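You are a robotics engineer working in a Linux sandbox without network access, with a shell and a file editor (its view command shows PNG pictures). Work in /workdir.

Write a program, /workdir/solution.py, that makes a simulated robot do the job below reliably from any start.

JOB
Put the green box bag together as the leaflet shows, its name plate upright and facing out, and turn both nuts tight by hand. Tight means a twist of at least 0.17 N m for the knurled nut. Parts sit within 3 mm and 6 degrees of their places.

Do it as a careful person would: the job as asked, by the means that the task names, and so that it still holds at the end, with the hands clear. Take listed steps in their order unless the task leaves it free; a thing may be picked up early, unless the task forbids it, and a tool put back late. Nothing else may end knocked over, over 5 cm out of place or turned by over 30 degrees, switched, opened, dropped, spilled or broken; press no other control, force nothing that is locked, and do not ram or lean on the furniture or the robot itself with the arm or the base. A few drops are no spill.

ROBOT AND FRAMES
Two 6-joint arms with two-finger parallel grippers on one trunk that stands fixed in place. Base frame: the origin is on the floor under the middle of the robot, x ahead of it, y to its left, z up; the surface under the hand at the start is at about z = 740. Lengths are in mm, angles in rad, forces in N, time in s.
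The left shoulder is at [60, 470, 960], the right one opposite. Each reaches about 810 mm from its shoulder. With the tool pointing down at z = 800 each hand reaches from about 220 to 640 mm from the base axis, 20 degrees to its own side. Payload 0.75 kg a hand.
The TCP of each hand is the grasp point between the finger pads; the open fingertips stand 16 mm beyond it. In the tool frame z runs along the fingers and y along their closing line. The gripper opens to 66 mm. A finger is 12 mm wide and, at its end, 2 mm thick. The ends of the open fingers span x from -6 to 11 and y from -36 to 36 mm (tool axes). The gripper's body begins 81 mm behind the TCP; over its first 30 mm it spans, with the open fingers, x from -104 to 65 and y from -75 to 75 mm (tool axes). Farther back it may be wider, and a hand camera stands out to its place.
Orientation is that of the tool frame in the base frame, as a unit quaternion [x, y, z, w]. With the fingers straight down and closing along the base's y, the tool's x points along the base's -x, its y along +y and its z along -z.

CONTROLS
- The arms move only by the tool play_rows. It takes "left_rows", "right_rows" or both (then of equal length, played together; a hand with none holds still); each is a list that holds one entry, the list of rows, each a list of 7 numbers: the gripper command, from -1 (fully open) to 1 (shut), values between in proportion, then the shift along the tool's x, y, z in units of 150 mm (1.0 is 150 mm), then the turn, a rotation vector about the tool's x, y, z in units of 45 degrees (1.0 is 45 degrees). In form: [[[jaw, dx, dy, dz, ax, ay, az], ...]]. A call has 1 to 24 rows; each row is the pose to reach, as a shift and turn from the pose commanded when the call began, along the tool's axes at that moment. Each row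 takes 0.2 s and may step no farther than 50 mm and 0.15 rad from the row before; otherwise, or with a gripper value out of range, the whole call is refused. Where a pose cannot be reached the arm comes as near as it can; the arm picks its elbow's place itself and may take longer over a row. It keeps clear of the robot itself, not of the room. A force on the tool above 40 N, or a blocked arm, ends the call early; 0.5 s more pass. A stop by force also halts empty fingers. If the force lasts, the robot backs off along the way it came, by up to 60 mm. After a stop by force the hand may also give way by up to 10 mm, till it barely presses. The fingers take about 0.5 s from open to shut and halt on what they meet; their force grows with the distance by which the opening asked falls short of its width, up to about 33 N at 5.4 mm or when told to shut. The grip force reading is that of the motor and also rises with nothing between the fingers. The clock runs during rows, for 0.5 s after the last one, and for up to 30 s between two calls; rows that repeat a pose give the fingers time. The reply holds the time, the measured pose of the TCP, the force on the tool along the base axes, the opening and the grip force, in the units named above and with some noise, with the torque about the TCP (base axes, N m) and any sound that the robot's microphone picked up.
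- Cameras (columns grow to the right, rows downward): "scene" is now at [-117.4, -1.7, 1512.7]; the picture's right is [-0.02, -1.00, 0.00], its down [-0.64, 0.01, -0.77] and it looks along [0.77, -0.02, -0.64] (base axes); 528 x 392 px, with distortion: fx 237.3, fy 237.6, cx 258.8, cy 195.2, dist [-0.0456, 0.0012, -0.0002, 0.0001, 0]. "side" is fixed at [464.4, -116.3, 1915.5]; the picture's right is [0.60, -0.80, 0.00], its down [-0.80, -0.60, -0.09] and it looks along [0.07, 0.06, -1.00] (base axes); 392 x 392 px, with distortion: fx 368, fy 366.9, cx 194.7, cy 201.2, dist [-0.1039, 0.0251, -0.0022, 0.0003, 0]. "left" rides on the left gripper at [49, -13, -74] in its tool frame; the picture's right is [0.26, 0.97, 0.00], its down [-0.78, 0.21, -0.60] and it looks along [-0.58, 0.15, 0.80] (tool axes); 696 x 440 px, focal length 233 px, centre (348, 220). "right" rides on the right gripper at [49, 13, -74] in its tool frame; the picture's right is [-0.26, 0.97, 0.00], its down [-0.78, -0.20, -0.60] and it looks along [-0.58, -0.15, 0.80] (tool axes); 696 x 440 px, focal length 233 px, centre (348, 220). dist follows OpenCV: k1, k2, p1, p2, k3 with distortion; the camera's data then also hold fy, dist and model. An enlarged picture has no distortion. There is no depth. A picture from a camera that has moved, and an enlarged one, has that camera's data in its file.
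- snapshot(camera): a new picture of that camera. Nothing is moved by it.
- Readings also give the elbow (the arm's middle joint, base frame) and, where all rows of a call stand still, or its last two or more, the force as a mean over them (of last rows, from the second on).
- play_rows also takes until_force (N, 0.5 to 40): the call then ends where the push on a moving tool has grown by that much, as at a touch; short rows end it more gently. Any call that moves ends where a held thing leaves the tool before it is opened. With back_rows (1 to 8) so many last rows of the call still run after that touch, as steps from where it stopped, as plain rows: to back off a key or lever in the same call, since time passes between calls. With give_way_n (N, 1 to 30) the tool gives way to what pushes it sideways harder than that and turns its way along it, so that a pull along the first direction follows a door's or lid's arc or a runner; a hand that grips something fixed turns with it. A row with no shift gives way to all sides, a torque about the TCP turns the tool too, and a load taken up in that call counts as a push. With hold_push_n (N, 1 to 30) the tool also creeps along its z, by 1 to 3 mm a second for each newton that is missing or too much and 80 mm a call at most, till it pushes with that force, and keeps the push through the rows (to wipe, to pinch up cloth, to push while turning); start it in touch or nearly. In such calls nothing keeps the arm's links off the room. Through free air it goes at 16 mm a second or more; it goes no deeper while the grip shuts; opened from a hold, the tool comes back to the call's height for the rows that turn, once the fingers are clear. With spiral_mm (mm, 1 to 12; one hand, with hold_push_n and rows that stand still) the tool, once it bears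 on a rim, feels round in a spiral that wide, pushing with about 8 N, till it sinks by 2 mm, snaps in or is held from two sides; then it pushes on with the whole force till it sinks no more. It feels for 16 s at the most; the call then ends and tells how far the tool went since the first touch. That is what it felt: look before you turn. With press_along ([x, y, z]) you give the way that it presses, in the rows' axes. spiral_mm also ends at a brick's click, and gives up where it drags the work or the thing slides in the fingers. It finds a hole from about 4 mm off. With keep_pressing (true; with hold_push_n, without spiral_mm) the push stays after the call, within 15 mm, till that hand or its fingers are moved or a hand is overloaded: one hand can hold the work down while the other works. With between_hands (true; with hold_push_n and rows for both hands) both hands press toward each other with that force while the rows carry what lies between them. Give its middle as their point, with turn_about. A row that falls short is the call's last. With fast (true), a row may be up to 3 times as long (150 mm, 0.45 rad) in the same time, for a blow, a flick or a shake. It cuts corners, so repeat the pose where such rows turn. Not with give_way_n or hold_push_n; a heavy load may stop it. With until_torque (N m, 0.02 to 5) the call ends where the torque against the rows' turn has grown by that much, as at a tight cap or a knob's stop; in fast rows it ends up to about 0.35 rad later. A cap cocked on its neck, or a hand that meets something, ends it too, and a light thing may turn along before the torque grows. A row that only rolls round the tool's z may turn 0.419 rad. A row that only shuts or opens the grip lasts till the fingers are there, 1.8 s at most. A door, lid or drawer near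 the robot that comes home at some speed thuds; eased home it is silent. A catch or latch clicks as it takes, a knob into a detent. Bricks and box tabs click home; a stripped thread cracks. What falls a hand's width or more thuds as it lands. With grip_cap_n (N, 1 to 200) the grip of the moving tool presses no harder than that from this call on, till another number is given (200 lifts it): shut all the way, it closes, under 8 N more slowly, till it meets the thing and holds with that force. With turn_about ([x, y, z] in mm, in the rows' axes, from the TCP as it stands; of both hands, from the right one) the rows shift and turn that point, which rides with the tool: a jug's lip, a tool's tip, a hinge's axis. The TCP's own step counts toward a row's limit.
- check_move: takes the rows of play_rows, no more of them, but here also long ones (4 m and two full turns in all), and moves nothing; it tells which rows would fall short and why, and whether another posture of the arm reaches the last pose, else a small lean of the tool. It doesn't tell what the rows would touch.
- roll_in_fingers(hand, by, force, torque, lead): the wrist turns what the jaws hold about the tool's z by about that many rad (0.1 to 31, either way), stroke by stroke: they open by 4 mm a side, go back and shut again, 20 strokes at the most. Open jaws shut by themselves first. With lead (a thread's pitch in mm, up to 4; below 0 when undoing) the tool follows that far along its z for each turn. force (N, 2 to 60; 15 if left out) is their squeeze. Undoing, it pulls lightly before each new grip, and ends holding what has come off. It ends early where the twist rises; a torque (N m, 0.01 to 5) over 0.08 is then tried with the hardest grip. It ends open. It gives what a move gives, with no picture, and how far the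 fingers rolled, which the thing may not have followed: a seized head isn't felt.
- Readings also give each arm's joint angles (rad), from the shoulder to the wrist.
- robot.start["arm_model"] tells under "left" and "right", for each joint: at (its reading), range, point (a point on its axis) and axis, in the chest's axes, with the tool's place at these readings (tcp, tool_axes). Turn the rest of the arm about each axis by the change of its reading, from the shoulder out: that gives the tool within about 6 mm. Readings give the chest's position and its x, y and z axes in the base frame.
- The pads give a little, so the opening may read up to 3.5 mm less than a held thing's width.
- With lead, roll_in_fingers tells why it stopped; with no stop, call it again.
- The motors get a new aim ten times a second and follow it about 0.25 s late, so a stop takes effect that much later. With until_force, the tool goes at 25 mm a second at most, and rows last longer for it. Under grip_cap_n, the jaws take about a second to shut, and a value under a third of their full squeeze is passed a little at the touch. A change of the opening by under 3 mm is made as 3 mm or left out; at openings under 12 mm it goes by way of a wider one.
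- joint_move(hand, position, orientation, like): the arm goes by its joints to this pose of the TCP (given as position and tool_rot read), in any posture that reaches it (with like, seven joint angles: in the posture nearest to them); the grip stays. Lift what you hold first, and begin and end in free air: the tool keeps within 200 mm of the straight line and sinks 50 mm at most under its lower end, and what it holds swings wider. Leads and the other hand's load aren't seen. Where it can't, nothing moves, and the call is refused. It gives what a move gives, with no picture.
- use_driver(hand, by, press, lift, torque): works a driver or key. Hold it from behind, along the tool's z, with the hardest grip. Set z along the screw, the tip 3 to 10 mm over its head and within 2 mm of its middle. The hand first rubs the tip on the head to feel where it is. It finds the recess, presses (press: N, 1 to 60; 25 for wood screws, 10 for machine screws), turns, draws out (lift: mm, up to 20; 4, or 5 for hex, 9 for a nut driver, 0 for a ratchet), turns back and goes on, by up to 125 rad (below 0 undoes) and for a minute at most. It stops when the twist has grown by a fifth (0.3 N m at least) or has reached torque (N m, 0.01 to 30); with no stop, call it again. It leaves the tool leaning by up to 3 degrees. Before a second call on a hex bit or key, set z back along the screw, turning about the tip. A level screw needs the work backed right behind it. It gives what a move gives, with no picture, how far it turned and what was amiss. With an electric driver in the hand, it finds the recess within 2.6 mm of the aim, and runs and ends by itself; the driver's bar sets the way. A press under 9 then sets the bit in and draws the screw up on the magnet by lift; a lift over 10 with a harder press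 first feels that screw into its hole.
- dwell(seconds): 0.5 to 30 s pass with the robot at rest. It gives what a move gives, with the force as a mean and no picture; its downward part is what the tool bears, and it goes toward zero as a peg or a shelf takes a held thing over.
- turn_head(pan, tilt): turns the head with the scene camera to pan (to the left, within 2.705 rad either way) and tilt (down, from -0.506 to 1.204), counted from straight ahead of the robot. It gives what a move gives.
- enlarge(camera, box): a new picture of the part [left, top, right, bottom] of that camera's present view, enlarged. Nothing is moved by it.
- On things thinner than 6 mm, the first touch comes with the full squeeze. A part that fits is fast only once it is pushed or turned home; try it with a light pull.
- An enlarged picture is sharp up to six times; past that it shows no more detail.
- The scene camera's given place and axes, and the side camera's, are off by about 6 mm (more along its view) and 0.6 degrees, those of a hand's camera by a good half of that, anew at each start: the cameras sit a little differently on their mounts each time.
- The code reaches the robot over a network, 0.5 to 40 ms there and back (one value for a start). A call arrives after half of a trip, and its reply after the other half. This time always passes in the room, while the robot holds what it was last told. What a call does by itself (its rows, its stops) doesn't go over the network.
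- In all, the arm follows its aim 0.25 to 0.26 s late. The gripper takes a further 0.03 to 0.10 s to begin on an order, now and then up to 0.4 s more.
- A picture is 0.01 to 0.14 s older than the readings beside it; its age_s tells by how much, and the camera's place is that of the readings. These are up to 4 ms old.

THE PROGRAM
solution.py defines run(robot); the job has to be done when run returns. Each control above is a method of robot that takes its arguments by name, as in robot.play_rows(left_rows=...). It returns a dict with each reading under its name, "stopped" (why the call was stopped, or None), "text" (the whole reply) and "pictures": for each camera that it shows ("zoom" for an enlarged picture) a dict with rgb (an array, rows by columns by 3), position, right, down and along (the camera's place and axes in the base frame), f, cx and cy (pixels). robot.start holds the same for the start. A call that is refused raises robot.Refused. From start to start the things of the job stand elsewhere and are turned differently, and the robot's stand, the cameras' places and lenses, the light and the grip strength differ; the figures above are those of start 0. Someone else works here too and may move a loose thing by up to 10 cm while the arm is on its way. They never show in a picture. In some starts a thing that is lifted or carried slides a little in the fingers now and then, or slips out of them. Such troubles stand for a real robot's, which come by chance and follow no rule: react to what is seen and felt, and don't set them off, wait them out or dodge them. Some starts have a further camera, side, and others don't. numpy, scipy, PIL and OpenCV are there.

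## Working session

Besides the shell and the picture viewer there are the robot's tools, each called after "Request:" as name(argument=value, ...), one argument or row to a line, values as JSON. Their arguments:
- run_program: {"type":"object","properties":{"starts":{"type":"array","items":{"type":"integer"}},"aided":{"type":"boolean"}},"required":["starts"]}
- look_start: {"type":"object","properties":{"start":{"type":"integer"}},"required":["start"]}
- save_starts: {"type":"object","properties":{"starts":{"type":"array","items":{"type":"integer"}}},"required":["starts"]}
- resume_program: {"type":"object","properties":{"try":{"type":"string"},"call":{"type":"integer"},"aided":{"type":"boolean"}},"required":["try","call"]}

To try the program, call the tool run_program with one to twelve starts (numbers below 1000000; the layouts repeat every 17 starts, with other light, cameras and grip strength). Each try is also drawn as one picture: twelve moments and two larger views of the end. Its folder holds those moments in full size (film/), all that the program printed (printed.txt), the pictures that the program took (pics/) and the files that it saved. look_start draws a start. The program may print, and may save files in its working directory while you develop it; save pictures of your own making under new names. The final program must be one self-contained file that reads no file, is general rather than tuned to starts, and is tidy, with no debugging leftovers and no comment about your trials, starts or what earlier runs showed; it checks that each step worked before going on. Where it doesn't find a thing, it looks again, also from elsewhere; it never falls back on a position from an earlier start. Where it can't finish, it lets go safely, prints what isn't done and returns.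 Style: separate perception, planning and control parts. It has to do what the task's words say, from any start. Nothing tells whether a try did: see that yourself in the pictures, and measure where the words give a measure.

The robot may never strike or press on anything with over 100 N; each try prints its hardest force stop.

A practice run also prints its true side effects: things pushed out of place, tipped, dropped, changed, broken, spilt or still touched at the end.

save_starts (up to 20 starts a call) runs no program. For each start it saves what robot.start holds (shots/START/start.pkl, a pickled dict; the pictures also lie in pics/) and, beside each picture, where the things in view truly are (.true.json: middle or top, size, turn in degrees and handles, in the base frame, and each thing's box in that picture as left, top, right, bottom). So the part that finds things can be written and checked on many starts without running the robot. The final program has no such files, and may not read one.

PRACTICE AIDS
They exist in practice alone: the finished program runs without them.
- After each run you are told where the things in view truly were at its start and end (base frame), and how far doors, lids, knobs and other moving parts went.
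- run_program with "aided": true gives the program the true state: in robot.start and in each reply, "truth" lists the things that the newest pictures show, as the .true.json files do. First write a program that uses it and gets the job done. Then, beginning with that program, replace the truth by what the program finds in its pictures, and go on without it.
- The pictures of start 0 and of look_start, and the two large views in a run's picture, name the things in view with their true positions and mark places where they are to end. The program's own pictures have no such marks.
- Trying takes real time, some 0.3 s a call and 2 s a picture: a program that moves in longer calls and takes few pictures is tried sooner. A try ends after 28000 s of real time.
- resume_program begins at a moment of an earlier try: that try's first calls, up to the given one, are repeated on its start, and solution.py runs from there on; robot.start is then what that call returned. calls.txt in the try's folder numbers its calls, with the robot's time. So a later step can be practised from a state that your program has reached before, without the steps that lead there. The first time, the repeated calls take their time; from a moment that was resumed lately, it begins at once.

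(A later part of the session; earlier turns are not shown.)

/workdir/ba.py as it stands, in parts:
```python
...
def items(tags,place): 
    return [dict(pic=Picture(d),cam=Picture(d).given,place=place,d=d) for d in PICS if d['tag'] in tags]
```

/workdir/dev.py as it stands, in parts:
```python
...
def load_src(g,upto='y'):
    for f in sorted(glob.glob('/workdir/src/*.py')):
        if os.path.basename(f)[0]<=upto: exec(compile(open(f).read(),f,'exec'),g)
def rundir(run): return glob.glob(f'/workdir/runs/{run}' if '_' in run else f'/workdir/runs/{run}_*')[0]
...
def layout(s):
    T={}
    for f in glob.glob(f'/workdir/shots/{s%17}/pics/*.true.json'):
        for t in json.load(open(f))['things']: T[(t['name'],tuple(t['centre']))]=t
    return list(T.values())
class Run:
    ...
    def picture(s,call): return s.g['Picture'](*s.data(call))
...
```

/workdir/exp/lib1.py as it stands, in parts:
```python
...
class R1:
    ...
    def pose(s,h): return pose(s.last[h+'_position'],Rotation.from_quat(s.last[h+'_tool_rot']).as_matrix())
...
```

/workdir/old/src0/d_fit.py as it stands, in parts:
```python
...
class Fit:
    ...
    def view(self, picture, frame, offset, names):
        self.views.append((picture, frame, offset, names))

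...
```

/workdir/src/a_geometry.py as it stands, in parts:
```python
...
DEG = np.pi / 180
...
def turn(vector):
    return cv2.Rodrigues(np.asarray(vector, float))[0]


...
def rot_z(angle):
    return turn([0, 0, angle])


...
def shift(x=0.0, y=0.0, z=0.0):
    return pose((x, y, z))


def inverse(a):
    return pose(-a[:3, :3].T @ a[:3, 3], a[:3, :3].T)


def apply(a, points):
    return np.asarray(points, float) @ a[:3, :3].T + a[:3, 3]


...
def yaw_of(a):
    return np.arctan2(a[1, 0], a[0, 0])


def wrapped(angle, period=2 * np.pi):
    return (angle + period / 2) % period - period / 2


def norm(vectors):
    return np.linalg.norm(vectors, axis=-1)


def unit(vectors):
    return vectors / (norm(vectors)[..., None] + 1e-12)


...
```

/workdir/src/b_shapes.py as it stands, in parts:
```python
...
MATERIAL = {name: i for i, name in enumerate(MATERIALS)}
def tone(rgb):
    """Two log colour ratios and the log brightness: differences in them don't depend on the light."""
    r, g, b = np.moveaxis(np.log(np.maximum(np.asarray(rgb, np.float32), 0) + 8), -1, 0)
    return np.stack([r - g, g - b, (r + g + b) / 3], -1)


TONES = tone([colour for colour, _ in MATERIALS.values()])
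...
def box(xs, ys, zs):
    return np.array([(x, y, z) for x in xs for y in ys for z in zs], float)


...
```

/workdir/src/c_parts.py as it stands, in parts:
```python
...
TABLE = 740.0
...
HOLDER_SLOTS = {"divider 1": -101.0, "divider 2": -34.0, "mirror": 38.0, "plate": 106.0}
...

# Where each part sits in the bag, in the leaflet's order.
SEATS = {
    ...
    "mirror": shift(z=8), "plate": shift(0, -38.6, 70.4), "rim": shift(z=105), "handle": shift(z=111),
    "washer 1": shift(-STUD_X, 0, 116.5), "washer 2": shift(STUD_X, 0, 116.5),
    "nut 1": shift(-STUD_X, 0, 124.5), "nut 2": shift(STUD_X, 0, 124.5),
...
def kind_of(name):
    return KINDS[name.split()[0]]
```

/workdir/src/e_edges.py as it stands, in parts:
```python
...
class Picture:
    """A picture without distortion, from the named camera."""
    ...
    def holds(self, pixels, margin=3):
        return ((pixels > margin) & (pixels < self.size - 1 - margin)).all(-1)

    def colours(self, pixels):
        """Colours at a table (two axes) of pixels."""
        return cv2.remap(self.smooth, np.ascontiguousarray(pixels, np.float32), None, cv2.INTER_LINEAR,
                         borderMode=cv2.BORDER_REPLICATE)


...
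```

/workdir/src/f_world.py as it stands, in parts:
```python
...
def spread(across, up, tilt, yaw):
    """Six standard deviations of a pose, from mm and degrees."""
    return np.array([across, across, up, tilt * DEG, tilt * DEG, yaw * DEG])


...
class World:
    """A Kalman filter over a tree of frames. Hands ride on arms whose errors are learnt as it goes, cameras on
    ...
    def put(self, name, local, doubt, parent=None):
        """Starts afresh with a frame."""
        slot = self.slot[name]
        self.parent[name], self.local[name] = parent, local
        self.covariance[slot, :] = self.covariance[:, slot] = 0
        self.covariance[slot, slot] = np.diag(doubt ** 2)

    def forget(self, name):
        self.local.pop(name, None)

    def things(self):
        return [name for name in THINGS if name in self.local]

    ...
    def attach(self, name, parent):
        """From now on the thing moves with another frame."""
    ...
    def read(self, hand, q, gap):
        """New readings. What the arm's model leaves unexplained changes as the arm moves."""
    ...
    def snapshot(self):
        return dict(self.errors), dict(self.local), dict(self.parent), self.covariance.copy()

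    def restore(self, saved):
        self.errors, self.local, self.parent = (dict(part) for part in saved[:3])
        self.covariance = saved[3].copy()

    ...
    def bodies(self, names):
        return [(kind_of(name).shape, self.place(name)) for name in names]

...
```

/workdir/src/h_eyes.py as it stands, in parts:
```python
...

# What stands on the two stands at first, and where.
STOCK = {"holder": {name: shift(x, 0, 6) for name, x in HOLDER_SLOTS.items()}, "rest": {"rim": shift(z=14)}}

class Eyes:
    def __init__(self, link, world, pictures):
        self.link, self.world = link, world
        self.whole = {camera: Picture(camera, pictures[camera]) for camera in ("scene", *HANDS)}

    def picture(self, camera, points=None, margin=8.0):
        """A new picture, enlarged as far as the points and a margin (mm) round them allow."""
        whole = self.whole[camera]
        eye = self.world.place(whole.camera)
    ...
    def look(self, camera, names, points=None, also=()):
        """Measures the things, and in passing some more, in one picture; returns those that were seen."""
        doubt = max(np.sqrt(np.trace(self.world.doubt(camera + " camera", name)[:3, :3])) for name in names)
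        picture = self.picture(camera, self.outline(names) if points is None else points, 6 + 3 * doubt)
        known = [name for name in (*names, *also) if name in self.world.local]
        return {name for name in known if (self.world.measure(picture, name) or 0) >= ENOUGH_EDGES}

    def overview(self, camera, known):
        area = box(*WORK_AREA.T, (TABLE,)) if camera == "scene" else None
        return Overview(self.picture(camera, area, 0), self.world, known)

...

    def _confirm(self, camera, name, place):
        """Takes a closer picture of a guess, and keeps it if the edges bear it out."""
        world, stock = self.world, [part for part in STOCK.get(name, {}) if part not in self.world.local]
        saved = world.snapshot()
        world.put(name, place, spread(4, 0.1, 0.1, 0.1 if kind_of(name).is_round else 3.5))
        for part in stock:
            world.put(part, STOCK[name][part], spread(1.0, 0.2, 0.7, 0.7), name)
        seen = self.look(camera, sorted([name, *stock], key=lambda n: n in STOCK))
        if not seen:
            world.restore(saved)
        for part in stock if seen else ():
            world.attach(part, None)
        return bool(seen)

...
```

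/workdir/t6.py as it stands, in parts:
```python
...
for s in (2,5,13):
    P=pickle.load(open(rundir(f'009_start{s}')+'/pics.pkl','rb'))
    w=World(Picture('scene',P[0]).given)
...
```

View /workdir/pics/m.png

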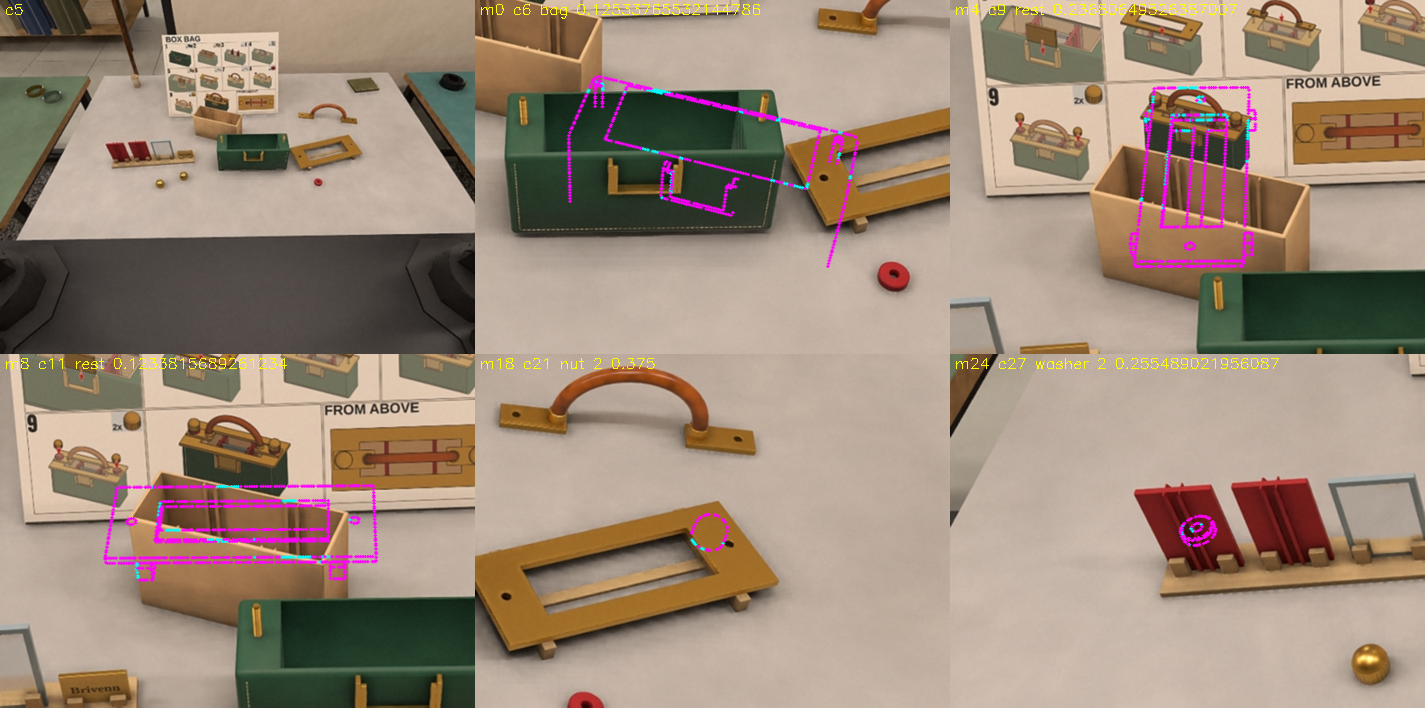

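```bash
cd /workdir && cat > src/g_search.py <<'E'


# =============================================================================
# Perception: finding things on the table by colour and outline
# =============================================================================

WORK_AREA = np.array([[195.0, -560.0], [750.0, 560.0]])
MAYBE = 0.3
HUE_RANGE = {"green": (0.3, 0.25), "red": (0.45, 0.4), "brass": (0.22, 0.3), "tan": (0.12, 0.16),
             "steel": (0.1, 0.1), "amber": (0.22, 0.3), "table": (0.07, 0.09)}


def template(bodies, count=140):
    """Points just inside the edges of some (shape, pose) bodies, with their materials."""
    points, materials, lengths = (np.concatenate(column) for column in zip(*[
        (apply(place, shape.at - 1.5 * unit(shape.n1 + shape.n2)), shape.inner, shape.length * shape.trusted
         * (shape.outer < 0)) for shape, place in bodies]))
    chance = lengths / np.sqrt(np.bincount(materials, lengths)[materials] + 1e-9)
    pick = np.random.default_rng(0).choice(len(points), count, p=chance / chance.sum())
    return points[pick], materials[pick]


class Sorted:
    """A picture sorted into materials. What is dark or taken up by a known body may hide anything."""

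    def __init__(self, picture, eye, known):
        self.picture, self.eye = picture, eye
        tones = tone(picture.smooth)
        tones += TONES[MATERIAL["table"]] - self._table_tone()
        likeness = {name: np.exp(-0.5 * norm((tones[..., :2] - TONES[MATERIAL[name], :2]) / reach) ** 2)
                    / np.sqrt(np.prod(reach)) for name, reach in HUE_RANGE.items()}
        total = sum(likeness.values()) + 0.05
        unknown = self._taken_up(known) | ((tones[..., 2] < 4.5) & (norm(tones[..., :2] - 0.06) < 0.2))
        self.maps = {MATERIAL[name]: np.where(unknown, MAYBE, value / total).astype(np.float32)
                     for name, value in likeness.items()}

    def _table_tone(self):
        pixels = self.picture.pixels(self.eye, box(*np.linspace(*WORK_AREA, 60).T, (TABLE,)))[None]
        tones = tone(self.picture.colours(pixels))[self.picture.holds(pixels)]
        return np.median(tones[tones[:, 2] >= np.percentile(tones[:, 2], 40)], 0)

    def _taken_up(self, bodies):
        mask = np.zeros(self.picture.size[::-1], np.uint8)
        for shape, place in bodies:
            for corners in shape.corners:
                corners = apply(place, corners)
                if apply(inverse(self.eye), corners)[:, 2].min() > 20:
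                    cv2.fillConvexPoly(mask, cv2.convexHull(self.picture.pixels(self.eye, corners).astype(np.int32)), 1)
        return cv2.dilate(mask, np.ones((5, 5), np.uint8)) > 0

    def likeness(self, material, points):
        """How likely the material is at a table (two axes) of points; below zero where they are out of view."""
        pixels = self.picture.pixels(self.eye, points).astype(np.float32)
        values = cv2.remap(self.maps[material], pixels, None, cv2.INTER_LINEAR, borderMode=cv2.BORDER_REPLICATE)
        return np.where(self.picture.holds(pixels, 0), values, np.float32(-1))


class Overview:
    """Some pictures of the table, in which to try a thing at every place and turn."""

    CELL, BORDER = 3.0, 50

    def __init__(self, pictures, world, known):
        self.views = [Sorted(picture, world.place(picture.camera), world.bodies(known)) for picture in pictures]
        low, high = WORK_AREA[0] - self.BORDER * self.CELL, WORK_AREA[1] + self.BORDER * self.CELL
        self.grid = np.stack(np.meshgrid(*map(np.arange, low, high, [self.CELL] * 2), indexing="ij"), -1)
        self.levels = {}

    def _likeness(self, material, points):
        values = np.max([view.likeness(material, points) for view in self.views], 0)
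        return np.where(values < 0, np.float32(MAYBE), values)

    def _level(self, material, z):
        if (material, z) not in self.levels:
            points = np.dstack([self.grid, np.full(self.grid.shape[:2], TABLE + z)])
            self.levels[material, z] = self._likeness(material, points)
        return self.levels[material, z]

    def score(self, body):
        """How much of a body shows at its place; well under MAYBE means that it isn't there."""
        points, materials = template([body])
        return sum(self._likeness(m, points[None, materials == m]).sum() for m in set(materials)) / len(points)

    def matches(self, bodies, turns, most=3):
        """The best (score, pose) for a group of bodies that stands on the table, at one of the turns."""
        points, materials = template(bodies)
        levels = [self._level(m, 3 * round(z / 3)) for m, z in zip(materials, points[:, 2])]
        rows, columns = np.array(self.grid.shape[:2]) - 2 * self.BORDER
        scores = np.zeros((len(turns), rows, columns), np.float32)
        for score, yaw in zip(scores, turns):
            cells = np.round((points @ rot_z(yaw).T)[:, :2] / self.CELL).astype(int) + self.BORDER
            for level, (i, j) in zip(levels, cells):
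                score += level[i:i + rows, j:j + columns]
        found = []
        for _ in range(most):
            k, i, j = np.unravel_index(scores.argmax(), scores.shape)
            at = self.grid[i + self.BORDER, j + self.BORDER]
            found.append((scores[k, i, j] / len(points), pose((*at, TABLE), rot_z(turns[k]))))
            scores[:, max(i - 6, 0):i + 7, max(j - 6, 0):j + 7] = 0
        return [(score, place) for score, place in found if score > 0.42]


def guesses(overview, name, stock):
    """Poses that the colours suggest for a thing that carries a stock of parts, best first."""
    kind, found = kind_of(name), []
    loads = [(kind_of(part).shape, offset) for part, offset in stock.items()]
    on_stands = [shift(z=offsets[name][2, 3]) for offsets in STOCK.values() if name in offsets]
    for k, rest in enumerate(kind.rests + on_stands):
        period = 360 / len(kind.alike) if rest[2, 2] > 0.9 else 360
        turns = [0.0] if kind.is_round else np.arange(0, period, 4) * DEG
        found += [(score - 0.03 * (k > 0), place @ rest)
                  for score, place in overview.matches([(kind.shape, rest)] + loads, turns)]
    return sorted(found, key=lambda guess: -guess[0])[:4]
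E
python3 - <<'E'
s=open('src/h_eyes.py').read()
a=s.index('# What stands on the two');b=s.index('class Eyes')
s=s[:a].rstrip('\n')+'\n\n'+s[b:]
a=s.index('    def overview(');b=s.index('    def _confirm')
s=s[:a]+'''    def _table_pictures(self, camera):
        if camera != "scene":
            return [self.picture(camera)]
        return [self.picture(camera, np.vstack([box((215, 750), ys, (TABLE,)), box((720,), ys, (TABLE + 90,))]), 0)
                for ys in ((-20, 520), (-520, 20))]

'''+s[b:]
a=s.index('    def _confirm')
s=s[:a]+'''    def _confirm(self, camera, name, place, stock):
        """Takes a closer picture of a guess, and keeps it if the edges bear it out."""
        world, saved = self.world, self.world.snapshot()
        world.put(name, place, spread(4, 0.1, 0.1, 0.1 if kind_of(name).is_round else 3))
        for part, offset in stock.items():
            world.put(part, offset, spread(1.0, 0.2, 0.7, 0.7), name)
        seen = self.look(camera, [*stock, name])
        if not seen - ({name} if stock else set()):
            world.restore(saved)
            return False
        for part in stock:
            world.attach(part, None)
        return True

    def find(self, names, camera="scene"):
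        """Searches the table for things; returns those that are still missing."""
        for name in names:
            self.world.forget(name)
        pictures = self._table_pictures(camera)
        for name in names:
            if name not in self.world.local:
                stock = {part: offset for part, offset in STOCK.get(name, {}).items() if part not in self.world.local}
                overview = Overview(pictures, self.world, self.world.things())
                any(self._confirm(camera, name, place, stock) for _, place in guesses(overview, name, stock))
        return [name for name in names if name not in self.world.local]

    def moved(self, names):
        """Those of the things that the scene camera shows to be gone from their places."""
        overview = Overview(self._table_pictures("scene"), self.world, ())
        return [name for name, body in zip(names, self.world.bodies(names)) if overview.score(body) < 0.22]
'''
open('src/h_eyes.py','w').write(s)
s=open('src/c_parts.py').read()
s=s.replace('''# Where each part sits''','''# What the two stands carry at first, and where.
STOCK = {"holder": {name: shift(x, 0, 6) for name, x in HOLDER_SLOTS.items()}, "rest": {"rim": shift(z=14)}}

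# Where each part sits''')
open('src/c_parts.py','w').write(s)
E
cat > t7.py <<'E'
from dev import *
load_src(globals(),'g')
NAME={'bag':'box bag','holder':'panel holder','rest':'bag rim','lining':'bag lining','handle':'bag handle','nut':'knurled nut','washer':'leather washer'}
for s in (2,5,8,13,14,16):
    P=pickle.load(open(rundir(f'009_start{s}')+'/pics.pkl','rb'))
    w=World(Picture('scene',P[0]).given);pics=[Picture('scene',p) for p in P[1:]];out=[];t=time.time()
    for n in ["bag","holder","rest","lining","handle","nut 1","nut 2","washer 1","washer 2"]:
        st=STOCK.get(n,{});g=guesses(Overview(pics,w,w.things()),n,st)
        if not g: out.append(f'{n}: none');continue
        T=g[0][1];w.put(n,T,spread(1,1,1,1))
        for p,o in st.items(): w.put(p,T@o,spread(1,1,1,1))
        tr=[x for x in layout(s) if x['name']==NAME[n.split()[0]]]
        tr=min(tr,key=lambda x:norm(np.array(x['centre'][:2])-T[:2,3])) if tr else dict(centre=[0,0],yaw=0)
        out.append(f"{n[:4]} {g[0][0]:.2f}/{g[1][0] if len(g)>1 else 0:.2f} {(T[:2,3]-tr['centre'][:2]).round().astype(int)}"+('' if kind_of(n).is_round else f" {wrapped(yaw_of(T)/DEG-tr['yaw'],360 if n in('bag','holder') else 180):.0f}"))
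    print(s,round(time.time()-t),' | '.join(out))
E
python3 t7.py
```

```text
2 6 bag 0.69/0.52 [17  9] -2 | hold 0.46/0.00 [15 11] 1 | rest 0.47/0.44 [ 6 25] 3 | lini 0.80/0.79 [87  7] -1 | hand 0.42/0.00 [15 13] 10 | nut  0.51/0.48 [16 11] | nut  0.48/0.48 [ 112 -385] | wash 0.73/0.72 [13 11] | wash 0.72/0.00 [13 12]
5 5 bag 0.65/0.51 [-4 -7] -2 | hold 0.45/0.00 [-12  -8] -6 | rest 0.47/0.47 [1 6] 3 | lini 0.80/0.79 [73  8] 7 | handle: none | nut  0.62/0.61 [ 110 -304] | nut  0.61/0.53 [ 137 -451] | wash 0.49/0.00 [-1 -5] | washer 2: none
8 5 bag 0.66/0.56 [8 7] 2 | hold 0.43/0.00 [-1  5] -2 | rest 0.46/0.42 [12 12] 0 | lini 0.81/0.81 [-21  10] 3 | handle: none | nut  0.63/0.61 [ 191 -338] | nut  0.61/0.53 [ 191 -494] | wash 0.70/0.69 [12  8] | wash 0.69/0.00 [11  6]
13 6 bag 0.69/0.52 [ 0 -6] 2 | hold 0.46/0.00 [612 208] -68 | rest 0.49/0.48 [-3  1] -1 | lini 0.74/0.71 [ -9 -12] 3 | handle: none | nut  0.62/0.61 [ 189 -504] | nut  0.61/0.53 [ 183 -348] | wash 0.69/0.69 [ 3 -4] | wash 0.69/0.00 [ 1 -6]
14 6 bag 0.68/0.55 [-6 -4] 2 | hold 0.45/0.00 [594 373] -100 | rest 0.49/0.47 [-8 -1] -1 | lini 0.77/0.75 [-14  -7] -10 | handle: none | nut  0.68/0.67 [  73 -432] | nut  0.67/0.48 [ 154 -300] | wash 0.71/0.69 [-4 -3] | wash 0.69/0.00 [-3 -4]
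16 6 bag 0.68/0.51 [-1 10] -2 | hold 0.47/0.00 [-3  9] -5 | rest 0.49/0.49 [-3 40] 1 | lini 0.73/0.73 [-6  9] 1 | handle: none | nut  0.65/0.64 [ 165 -614] | nut  0.64/0.64 [ 229 -575] | wash 0.73/0.00 [-3 18] | washer 2: none
```

```bash
cd /workdir && ls && wc -l src/* exp/* *.py && cat mk.sh
```

```text
__pycache__
ba.py
bagcams.pkl
dev.py
exp
k0.py
mk.sh
mont.py
old
pics
runs
shots
solution.py
src
start0
t1.py
t2.py
t3.py
t4.py
t5.py
t6.py
t7.py
v.py
    81 src/a_geometry.py
   155 src/b_shapes.py
   171 src/c_parts.py
   101 src/d_robot.py
   148 src/e_edges.py
   210 src/f_world.py
   113 src/g_search.py
    76 src/h_eyes.py
   115 src/i_planning.py
   146 src/k_control.py
    31 exp/devhook.py
    29 exp/e1.py
    31 exp/e2.py
    37 exp/e3.py
    24 exp/e4.py
    32 exp/e5.py
    10 exp/e6.py
    19 exp/e7.py
    63 exp/lib0.py
    44 exp/lib1.py
    47 exp/models0.py
    32 ba.py
    49 dev.py
    22 k0.py
    17 mont.py
  1354 solution.py
    10 t1.py
    15 t2.py
    24 t3.py
    11 t4.py
    40 t5.py
    12 t6.py
    15 t7.py
    10 v.py
  3294 total
#!/bin/bash
# mk.sh LASTLETTER extra files...
u=$1; shift
fs=$(for f in src/*.py; do b=$(basename $f); [[ "${b:0:1}" < "$u" || "${b:0:1}" == "$u" ]] && echo $f; done)
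cat $fs "$@" > solution.py; python3 -m py_compile solution.py
```

```bash
cd /workdir && cat src/a_geometry.py src/b_shapes.py src/c_parts.py
```

```text
import numpy as np
import cv2
from scipy.spatial import ConvexHull
from scipy.spatial.transform import Rotation

# =============================================================================
# Geometry: poses are 4 x 4 matrices, lengths in mm, angles in rad
# =============================================================================

DEG = np.pi / 180
UP = np.array([0.0, 0.0, 1.0])


def turn(vector):
    return cv2.Rodrigues(np.asarray(vector, float))[0]


def rot_x(angle):
    return turn([angle, 0, 0])


def rot_y(angle):
    return turn([0, angle, 0])


def rot_z(angle):
    return turn([0, 0, angle])


def turn_vector(matrix):
    return Rotation.from_matrix(matrix).as_rotvec()


def pose(place=(0, 0, 0), axes=None):
    result = np.eye(4)
    result[:3, 3] = place
    if axes is not None:
        result[:3, :3] = axes
    return result


def shift(x=0.0, y=0.0, z=0.0):
    return pose((x, y, z))


def inverse(a):
    return pose(-a[:3, :3].T @ a[:3, 3], a[:3, :3].T)


def apply(a, points):
    return np.asarray(points, float) @ a[:3, :3].T + a[:3, 3]


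def nudged(a, step):
    """The pose after a shift step[:3] and a turn step[3:] about its own origin, both in base axes."""
    return pose(a[:3, 3] + step[:3], turn(step[3:]) @ a[:3, :3])


def step_between(a, b):
    """The step that nudges a into b."""
    return np.r_[b[:3, 3] - a[:3, 3], turn_vector(b[:3, :3] @ a[:3, :3].T)]


def yaw_of(a):
    return np.arctan2(a[1, 0], a[0, 0])


def wrapped(angle, period=2 * np.pi):
    return (angle + period / 2) % period - period / 2


def norm(vectors):
    return np.linalg.norm(vectors, axis=-1)


def unit(vectors):
    return vectors / (norm(vectors)[..., None] + 1e-12)


def skew(v):
    return np.array([[0, -v[2], v[1]], [v[2], 0, -v[0]], [-v[1], v[0], 0]])


# =============================================================================
# Models: shapes made of convex pieces, and their edges
# =============================================================================

# Typical colour, and whether faces that look up are reliably the brighter ones.
MATERIALS = {
    "table": ((185, 172, 160), False), "green": ((42, 78, 52), True), "red": ((135, 24, 32), True),
    "brass": ((160, 112, 38), False), "tan": ((165, 122, 80), True), "steel": ((105, 120, 125), True),
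    "glass": ((175, 170, 165), False), "amber": ((165, 78, 28), False), "black": ((30, 28, 28), False),
    "hole": ((70, 50, 25), False),
}
MATERIAL = {name: i for i, name in enumerate(MATERIALS)}


def tone(rgb):
    """Two log colour ratios and the log brightness: differences in them don't depend on the light."""
    r, g, b = np.moveaxis(np.log(np.maximum(np.asarray(rgb, np.float32), 0) + 8), -1, 0)
    return np.stack([r - g, g - b, (r + g + b) / 3], -1)


TONES = tone([colour for colour, _ in MATERIALS.values()])
MATTE = np.array([matte for _, matte in MATERIALS.values()])


def box(xs, ys, zs):
    return np.array([(x, y, z) for x in xs for y in ys for z in zs], float)


def rounded_box(xs, ys, zs, radius):
    arc = np.linspace(0, np.pi / 2, 5)
    ball = np.array([(np.cos(a) * np.cos(b), np.sin(a) * np.cos(b), np.sin(b)) for a in arc for b in arc[:-1]]
                    + [(0, 0, 1)])
    low, high = np.min([xs, ys, zs], 1), np.max([xs, ys, zs], 1)
    core = (high - low) / 2 - radius
    return np.vstack([(low + high) / 2 + sign * (core + radius * ball) for sign in box(*[(-1, 1)] * 3)])


def circle(x, y, z, radius, sides=32):
    a = np.arange(sides) * 2 * np.pi / sides
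    return np.c_[x + radius * np.cos(a), y + radius * np.sin(a), np.full(sides, z)]


def lathe(x, y, profile, sides=32):
    return np.vstack([circle(x, y, z, radius, sides) for radius, z in profile])


def mirrored(points, x=1, y=1):
    return points * np.array([x, y, 1])


def meets_box(eye, rays, low, high):
    t1, t2 = (low - eye) / rays, (high - eye) / rays
    return np.maximum(np.minimum(t1, t2).max(1), 0) < np.maximum(t1, t2).min(1)


class Shape:
    """pieces: (material, points) of convex pieces. marks: (material, other material, loop, face normal) of
    outlines on a flat face, running anticlockwise round the first material. trust tells which points on the
    edges are modelled well enough to measure by."""

    def __init__(self, pieces, marks=(), grain=2.0, trust=None):
        self.points = np.vstack([p for _, p in pieces] + [m[2] for m in marks])
        self.materials = [MATERIAL[m] for m, _ in pieces]
        self.low, self.high = self.points.min(0), self.points.max(0)
        self.planes, self.bounds, self.corners = [], [], []
        edges, first = [], 0
        for piece, (material, points) in enumerate(pieces):
            hull = ConvexHull(points)
            self.planes.append(hull.equations[np.unique(hull.equations.round(4), axis=0, return_index=True)[1]])
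            self.bounds.append((points.min(0), points.max(0)))
            self.corners.append(points[hull.vertices])
            for face, corners in enumerate(hull.simplices):
                for k, other in enumerate(hull.neighbors[face]):
                    a, b = hull.equations[face, :3], hull.equations[other, :3]
                    if other > face and a @ b < 0.9999:
                        edges.append((*(np.delete(corners, k) + first), *a, *b, MATERIAL[material], -1, piece))
            first += len(points)
        for material, other, loop, normal in marks:
            for k in range(len(loop)):
                edges.append((first + k, first + (k + 1) % len(loop), *normal, *normal,
                              MATERIAL[material], MATERIAL[other], -1))
            first += len(loop)
        self._cut(np.array(edges), grain)
        self.cloud = self.at[np.unique((self.at / 3.5).round(), axis=0, return_index=True)[1]]
        self.trusted = np.ones(len(self.at), bool) if trust is None else trust(self.at)

    def _cut(self, edges, grain):
        """Cuts the edges into short bits and leaves out those where two pieces join."""
        ends = edges[:, :2].astype(int)
        lengths = norm(self.points[ends[:, 1]] - self.points[ends[:, 0]])
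        counts = np.ceil(lengths / grain).astype(int)
        index = np.repeat(np.arange(len(edges)), counts)
        share = np.concatenate([(np.arange(n) + 0.5) / n for n in counts])
        a, b = self.points[ends[index, 0]], self.points[ends[index, 1]]
        at, n1, n2 = a + share[:, None] * (b - a), edges[index, 2:5], edges[index, 5:8]
        beside = unit(n2 - n1 * np.sum(n1 * n2, 1)[:, None]), unit(n1 - n2 * np.sum(n1 * n2, 1)[:, None])
        free = ~(self.contains(at + 0.2 * n2 - 0.05 * beside[1]) | self.contains(at + 0.2 * n1 - 0.05 * beside[0]))
        index = index[free]
        self.at, self.along, self.n1, self.n2 = at[free], unit(b - a)[free], n1[free], n2[free]
        self.length = (lengths / counts)[index]
        self.inner, self.outer, self.piece = edges[index, 8:].astype(int).T
        self.sharp = np.sum(self.n1 * self.n2, 1) < 0.8

    def contains(self, points):
        inside = np.zeros(len(points), bool)
        for planes, (low, high) in zip(self.planes, self.bounds):
            near = np.flatnonzero(((points > low) & (points < high)).all(1))
            inside[near] |= (points[near] @ planes[:, :3].T + planes[:, 3]).max(1) < 0
        return inside

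    def distance(self, points, within=40.0):
        """How far the nearest of the points is from the shape (a little short of that near its corners)."""
        least = within
        for planes, (low, high) in zip(self.planes, self.bounds):
            near = points[((points > low - least) & (points < high + least)).all(1)]
            if len(near):
                least = min(least, (near @ planes[:, :3].T + planes[:, 3]).max(1).min())
        return least

    def cast(self, eye, rays, skip=-1):
        """Where eye + t * ray first meets the shape, but for each ray's piece to skip: t, material and normal."""
        first, material, normal = np.full(len(rays), np.inf), np.zeros(len(rays), int), np.zeros((len(rays), 3))
        rays = np.where(np.abs(rays) < 1e-9, 1e-9, rays)
        if not meets_box(eye, rays, self.low, self.high).any():
            return first, material, normal
        for piece, (planes, bounds, stuff) in enumerate(zip(self.planes, self.bounds, self.materials)):
            near = np.flatnonzero(meets_box(eye, rays, *bounds) & (skip != piece))
            if not len(near):
                continue
            rate = rays[near] @ planes[:, :3].T
            t = -(planes[:, :3] @ eye + planes[:, 3]) / np.where(np.abs(rate) < 1e-9, 1e-9, rate)
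            entries = np.where(rate <= -1e-9, t, -np.inf)
            enter, leave = entries.max(1), np.where(rate > -1e-9, t, np.inf).min(1)
            hit = (enter < leave) & (enter > 0) & (enter < first[near])
            first[near[hit]], material[near[hit]] = enter[hit], stuff
            normal[near[hit]] = planes[entries[hit].argmax(1), :3]
        return first, material, normal

    def edges_seen_from(self, eye):
        """Bits of outline, crease and mark that face the eye; with each the normal of its nearer face, the way
        across it that leads off that face, and whether it is outline."""
        view = unit(eye - self.at)
        c1, c2 = np.sum(self.n1 * view, 1), np.sum(self.n2 * view, 1)
        outline = c1 * c2 < 0
        mark = self.outer >= 0
        index = np.flatnonzero((outline | ((np.minimum(c1, c2) > 0.08) & (self.sharp | mark))) & self.trusted)
        swap = (c2 > c1)[index, None]
        near, far = np.where(swap, self.n2[index], self.n1[index]), np.where(swap, self.n1[index], self.n2[index])
        off = np.cross(self.along[index], near)
        off *= np.where(mark[index] | (np.sum(off * far, 1) > 0), 1, -1)[:, None]
        across = unit(np.cross(self.along[index], view[index]))
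        across *= np.sign(np.sum(across * off, 1))[:, None]
        return index, near, far, across, outline[index]


# =============================================================================
# Models: the parts. x runs along a part, -y is its front, and the origin is the middle of its underside
# =============================================================================

TABLE = 740.0
BAG_TOP, STUD_X, STUD_TOP = 105.0, 95.0, 134.0
BOTH = (1, -1)


def rib(inner, outer, ys, bottom, top, tip, taper):
    """One side of a groove; its top slopes away from the groove."""
    return np.vstack([box((inner, outer), ys, (bottom, top - taper)),
                      box((outer + np.sign(inner - outer) * tip, outer), ys, (top,))])


def walls(material, outside, cavity_x, cavity_y, floor):
    """An open box with the given outside, as five convex pieces."""
    ends, sides = outside.copy(), outside.copy()
    ends[:, 0] = np.where(outside[:, 0] < 0, cavity_x, outside[:, 0])
    sides[:, 0] = np.sign(outside[:, 0]) * cavity_x
    sides[:, 1] = np.where(outside[:, 1] < 0, cavity_y, outside[:, 1])
    pieces = [mirrored(ends, x=s) for s in BOTH] + [mirrored(sides, y=s) for s in BOTH]
    return [(material, p) for p in pieces + [box((-cavity_x, cavity_x), (-cavity_y, cavity_y), (0, floor))]]


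def stud_holes(z, radius):
    return [("hole", "brass", circle(s * STUD_X, 0, z, radius, 24), UP) for s in BOTH]


def bag_shape():
    pieces = walls("green", rounded_box((-110, 110), (-36, 36), (0, BAG_TOP), 4.9), 79.9, 31, 5)
    pieces.append(("brass", box((-29, 29), (-44, -36), (66.9, 70.4))))
    for s in BOTH:
        pieces += [("brass", lathe(s * STUD_X, 0, [(2.95, BAG_TOP), (2.95, STUD_TOP - 1), (2, STUD_TOP)], 24)),
                   ("brass", box((s * 25.6, s * 29), (-44, -36), (70.4, 102.7))),
                   ("brass", box((s * 21.6, s * 25.6), (-44, -41.3), (70.4, 99.8)))]
    return Shape(pieces, trust=lambda p: p[:, 2] > 12)


def lining_shape():
    pieces = walls("tan", box((-79.5, 79.5), (-30.5, 30.5), (0, 96)), 76.5, 27.5, 3)
    pieces += [("tan", rib(x + k * 2.9, x + k * 6, (s * 24.5, s * 27.5), 3, 94.6, 1.15, 4.7))
               for x in (33.85, -33.85) for k in BOTH for s in BOTH]
    return Shape(pieces, trust=lambda p: (p[:, 2] > 70) | (np.abs(p[:, 0]) > 79) | (np.abs(p[:, 1]) > 30))


def divider_shape():
    return Shape([("red", box((-27.1, 27.1), (-2.4, 2.4), (0, 90)))]
                 + [("red", rib(k * 3, k * 6.2, (s * 2.4, s * 5.6), 0, 90, 1.1, 4.3)) for k in BOTH for s in BOTH])


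def mirror_shape():
    glass = np.array([(-26.2, -2.45, 4.7), (26.2, -2.45, 4.7), (26.2, -2.45, 83.3), (-26.2, -2.45, 83.3)])
    return Shape([("steel", box((-30.9, 30.9), (-2.45, 2.45), (0, 88)))],
                 [("glass", "steel", mirrored(glass, s, s), (0, -s, 0)) for s in BOTH])


def plate_shape():
    return Shape([("brass", box((-25, 25), (-1.75, 1.75), (0, 32)))], grain=1)


def rim_shape():
    return Shape([("brass", box((s * 72.5, s * 112), (-44, 44), (0, 6))) for s in BOTH]
                 + [("brass", box((-72.5, 72.5), (s * 25.05, s * 44), (0, 6))) for s in BOTH], stud_holes(6, 3.9))


def handle_shape():
    b = np.arange(16) * np.pi / 8
    rings = [np.c_[(63.2 + 6.84 * np.cos(b)) * np.cos(a), 6.84 * np.sin(b), 3.3 + (62.8 + 6.84 * np.cos(b)) * np.sin(a)]
             for a in np.linspace(0, np.pi, 17)[1:-1]]
    return Shape([("brass", box((s * 51.2, s * 109), (-12.9, 12.9), (0, 5.5))) for s in BOTH]
                 + [("brass", lathe(s * 62.7, 0, [(8.2, 5.5), (8.2, 15)], 16)) for s in BOTH]
                 + [("amber", np.vstack(pair)) for pair in zip(rings, rings[1:])], stud_holes(5.5, 3.8),
                 trust=lambda p: (p[:, 2] > 20) | ((p[:, 2] < 6) & (np.hypot(np.abs(p[:, 0]) - 62.7, p[:, 1]) > 9)))


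def washer_shape():
    return Shape([("red", lathe(0, 0, [(11.5, 0), (12.5, 1), (12.5, 7), (11.5, 8)], 48))],
                 [("red", "red", circle(0, 0, 8, 4.2, 24), UP)], grain=1)


def nut_shape():
    dome = [(12.3 * np.cos(a), 12.2 + 10.5 * np.sin(a)) for a in np.linspace(0.15, 1.45, 9)]
    return Shape([("brass", lathe(0, 0, [(12.5, 0), (12.5, 12)] + dome, 48))], grain=1)


HOLDER_SLOTS = {"divider 1": -101.0, "divider 2": -34.0, "mirror": 38.0, "plate": 106.0}


def holder_shape():
    clips = [("tan", box((x + k * apart - 5, x + k * apart + 5), (s * 3, s * 9), (6, top)))
             for x, apart, top in zip(HOLDER_SLOTS.values(), (17, 17, 20, 15), (24, 24, 24, 16))
             for k in BOTH for s in BOTH]
    return Shape([("tan", box((-135, 135), (-22, 22), (0, 6)))] + clips, trust=lambda p: np.abs(p[:, 1]) > 10)


def rest_shape():
    return Shape([("tan", box((s * 74, s * 86), (-50, 50), (0, 14))) for s in BOTH]
                 + [("tan", box((-74, 74), (-6, 6), (0, 4)))])


class Pinch:
    """Two opposite faces to hold a part by. point lies between the pads, which close along across and come in
    along inward; steady: good enough to fit the part with."""

    def __init__(self, point, across, width, inward=(0, 0, -1), cost=0.0, steady=True):
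        y, z = np.asarray(across, float), np.asarray(inward, float)
        self.frame = pose(point, np.c_[np.cross(y, z), y, z])
        self.width, self.cost, self.steady = width, cost, steady


class Kind:
    """A kind of part. alike: the poses in which it looks and fits the same. tumbles: the other ways it may lie."""

    def __init__(self, shape, pinches=(), alike=(np.eye(4),), tumbles=(), is_round=False):
        self.shape, self.pinches, self.alike, self.is_round = shape, pinches, alike, is_round
        self.rests = [shift(z=-(shape.points @ axes[2]).min()) @ pose(axes=axes) for axes in (np.eye(3), *tumbles)]


def half_turn(axis, z=0.0):
    return shift(z=z) @ pose(axes=turn(np.pi * np.asarray(axis))) @ shift(z=-z)


def round_pinches(z):
    return [Pinch((0, 0, z), rot_z(a) @ Y, 25) for a in np.arange(12) * 15 * DEG]


def edge_pinches(z, width):
    return [Pinch((0, 0, z), X, width, cost=4)]


X, Y = np.eye(3)[:2]
REVERSIBLE = (np.eye(4), half_turn(UP))
FALLEN = (rot_x(90 * DEG), rot_x(-90 * DEG))
KINDS = {
    "bag": Kind(bag_shape(), [Pinch((s * STUD_X, 0, 92), X, 30) for s in BOTH]),
    "lining": Kind(lining_shape(), [Pinch((0, 0, 86), Y, 61)]
                   + [Pinch((s * 78, 0, 78), X, 3, cost=2, steady=False) for s in BOTH]
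                   + [Pinch((0, s * 29, 78), Y, 3, cost=1, steady=False) for s in BOTH], REVERSIBLE, FALLEN),
    "divider": Kind(divider_shape(), [Pinch((s * 16.5, 0, 82), Y, 4.8) for s in BOTH] + edge_pinches(80, 54.2),
                    REVERSIBLE, FALLEN[:1]),
    "mirror": Kind(mirror_shape(), [Pinch((0, 0, 78), Y, 4.9)] + edge_pinches(78, 61.8), REVERSIBLE, FALLEN[:1]),
    "plate": Kind(plate_shape(), [Pinch((0, 0, 27), Y, 3.5)] + edge_pinches(26, 50), tumbles=FALLEN),
    "rim": Kind(rim_shape(), [Pinch((0, s * 34.5, 5.5), Y, 19) for s in BOTH]
                + [Pinch((s * 92.2, 0, 5.5), X, 39.5, cost=2, steady=False) for s in BOTH], REVERSIBLE),
    "handle": Kind(handle_shape(), [Pinch((0, 0, 67), rot_x(a * DEG) @ Y, 13.7, rot_x(a * DEG) @ -UP,
                                          (a / 15) ** 2, a == 0) for a in range(-45, 46, 5)], REVERSIBLE),
    "washer": Kind(washer_shape(), round_pinches(6.5), is_round=True),
    "nut": Kind(nut_shape(), round_pinches(7.5), is_round=True),
    "holder": Kind(holder_shape()),
    "rest": Kind(rest_shape()),
}

# What the two stands carry at first, and where.
STOCK = {"holder": {name: shift(x, 0, 6) for name, x in HOLDER_SLOTS.items()}, "rest": {"rim": shift(z=14)}}

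# Where each part sits in the bag, in the leaflet's order.
SEATS = {
    "lining": shift(z=5),
    "divider 1": pose((-33.85, 0, 8), rot_z(90 * DEG)), "divider 2": pose((33.85, 0, 8), rot_z(90 * DEG)),
    "mirror": shift(z=8), "plate": shift(0, -38.6, 70.4), "rim": shift(z=105), "handle": shift(z=111),
    "washer 1": shift(-STUD_X, 0, 116.5), "washer 2": shift(STUD_X, 0, 116.5),
    "nut 1": shift(-STUD_X, 0, 124.5), "nut 2": shift(STUD_X, 0, 124.5),
}
THINGS = ("bag", "holder", "rest", *SEATS)


def kind_of(name):
    return KINDS[name.split()[0]]
```

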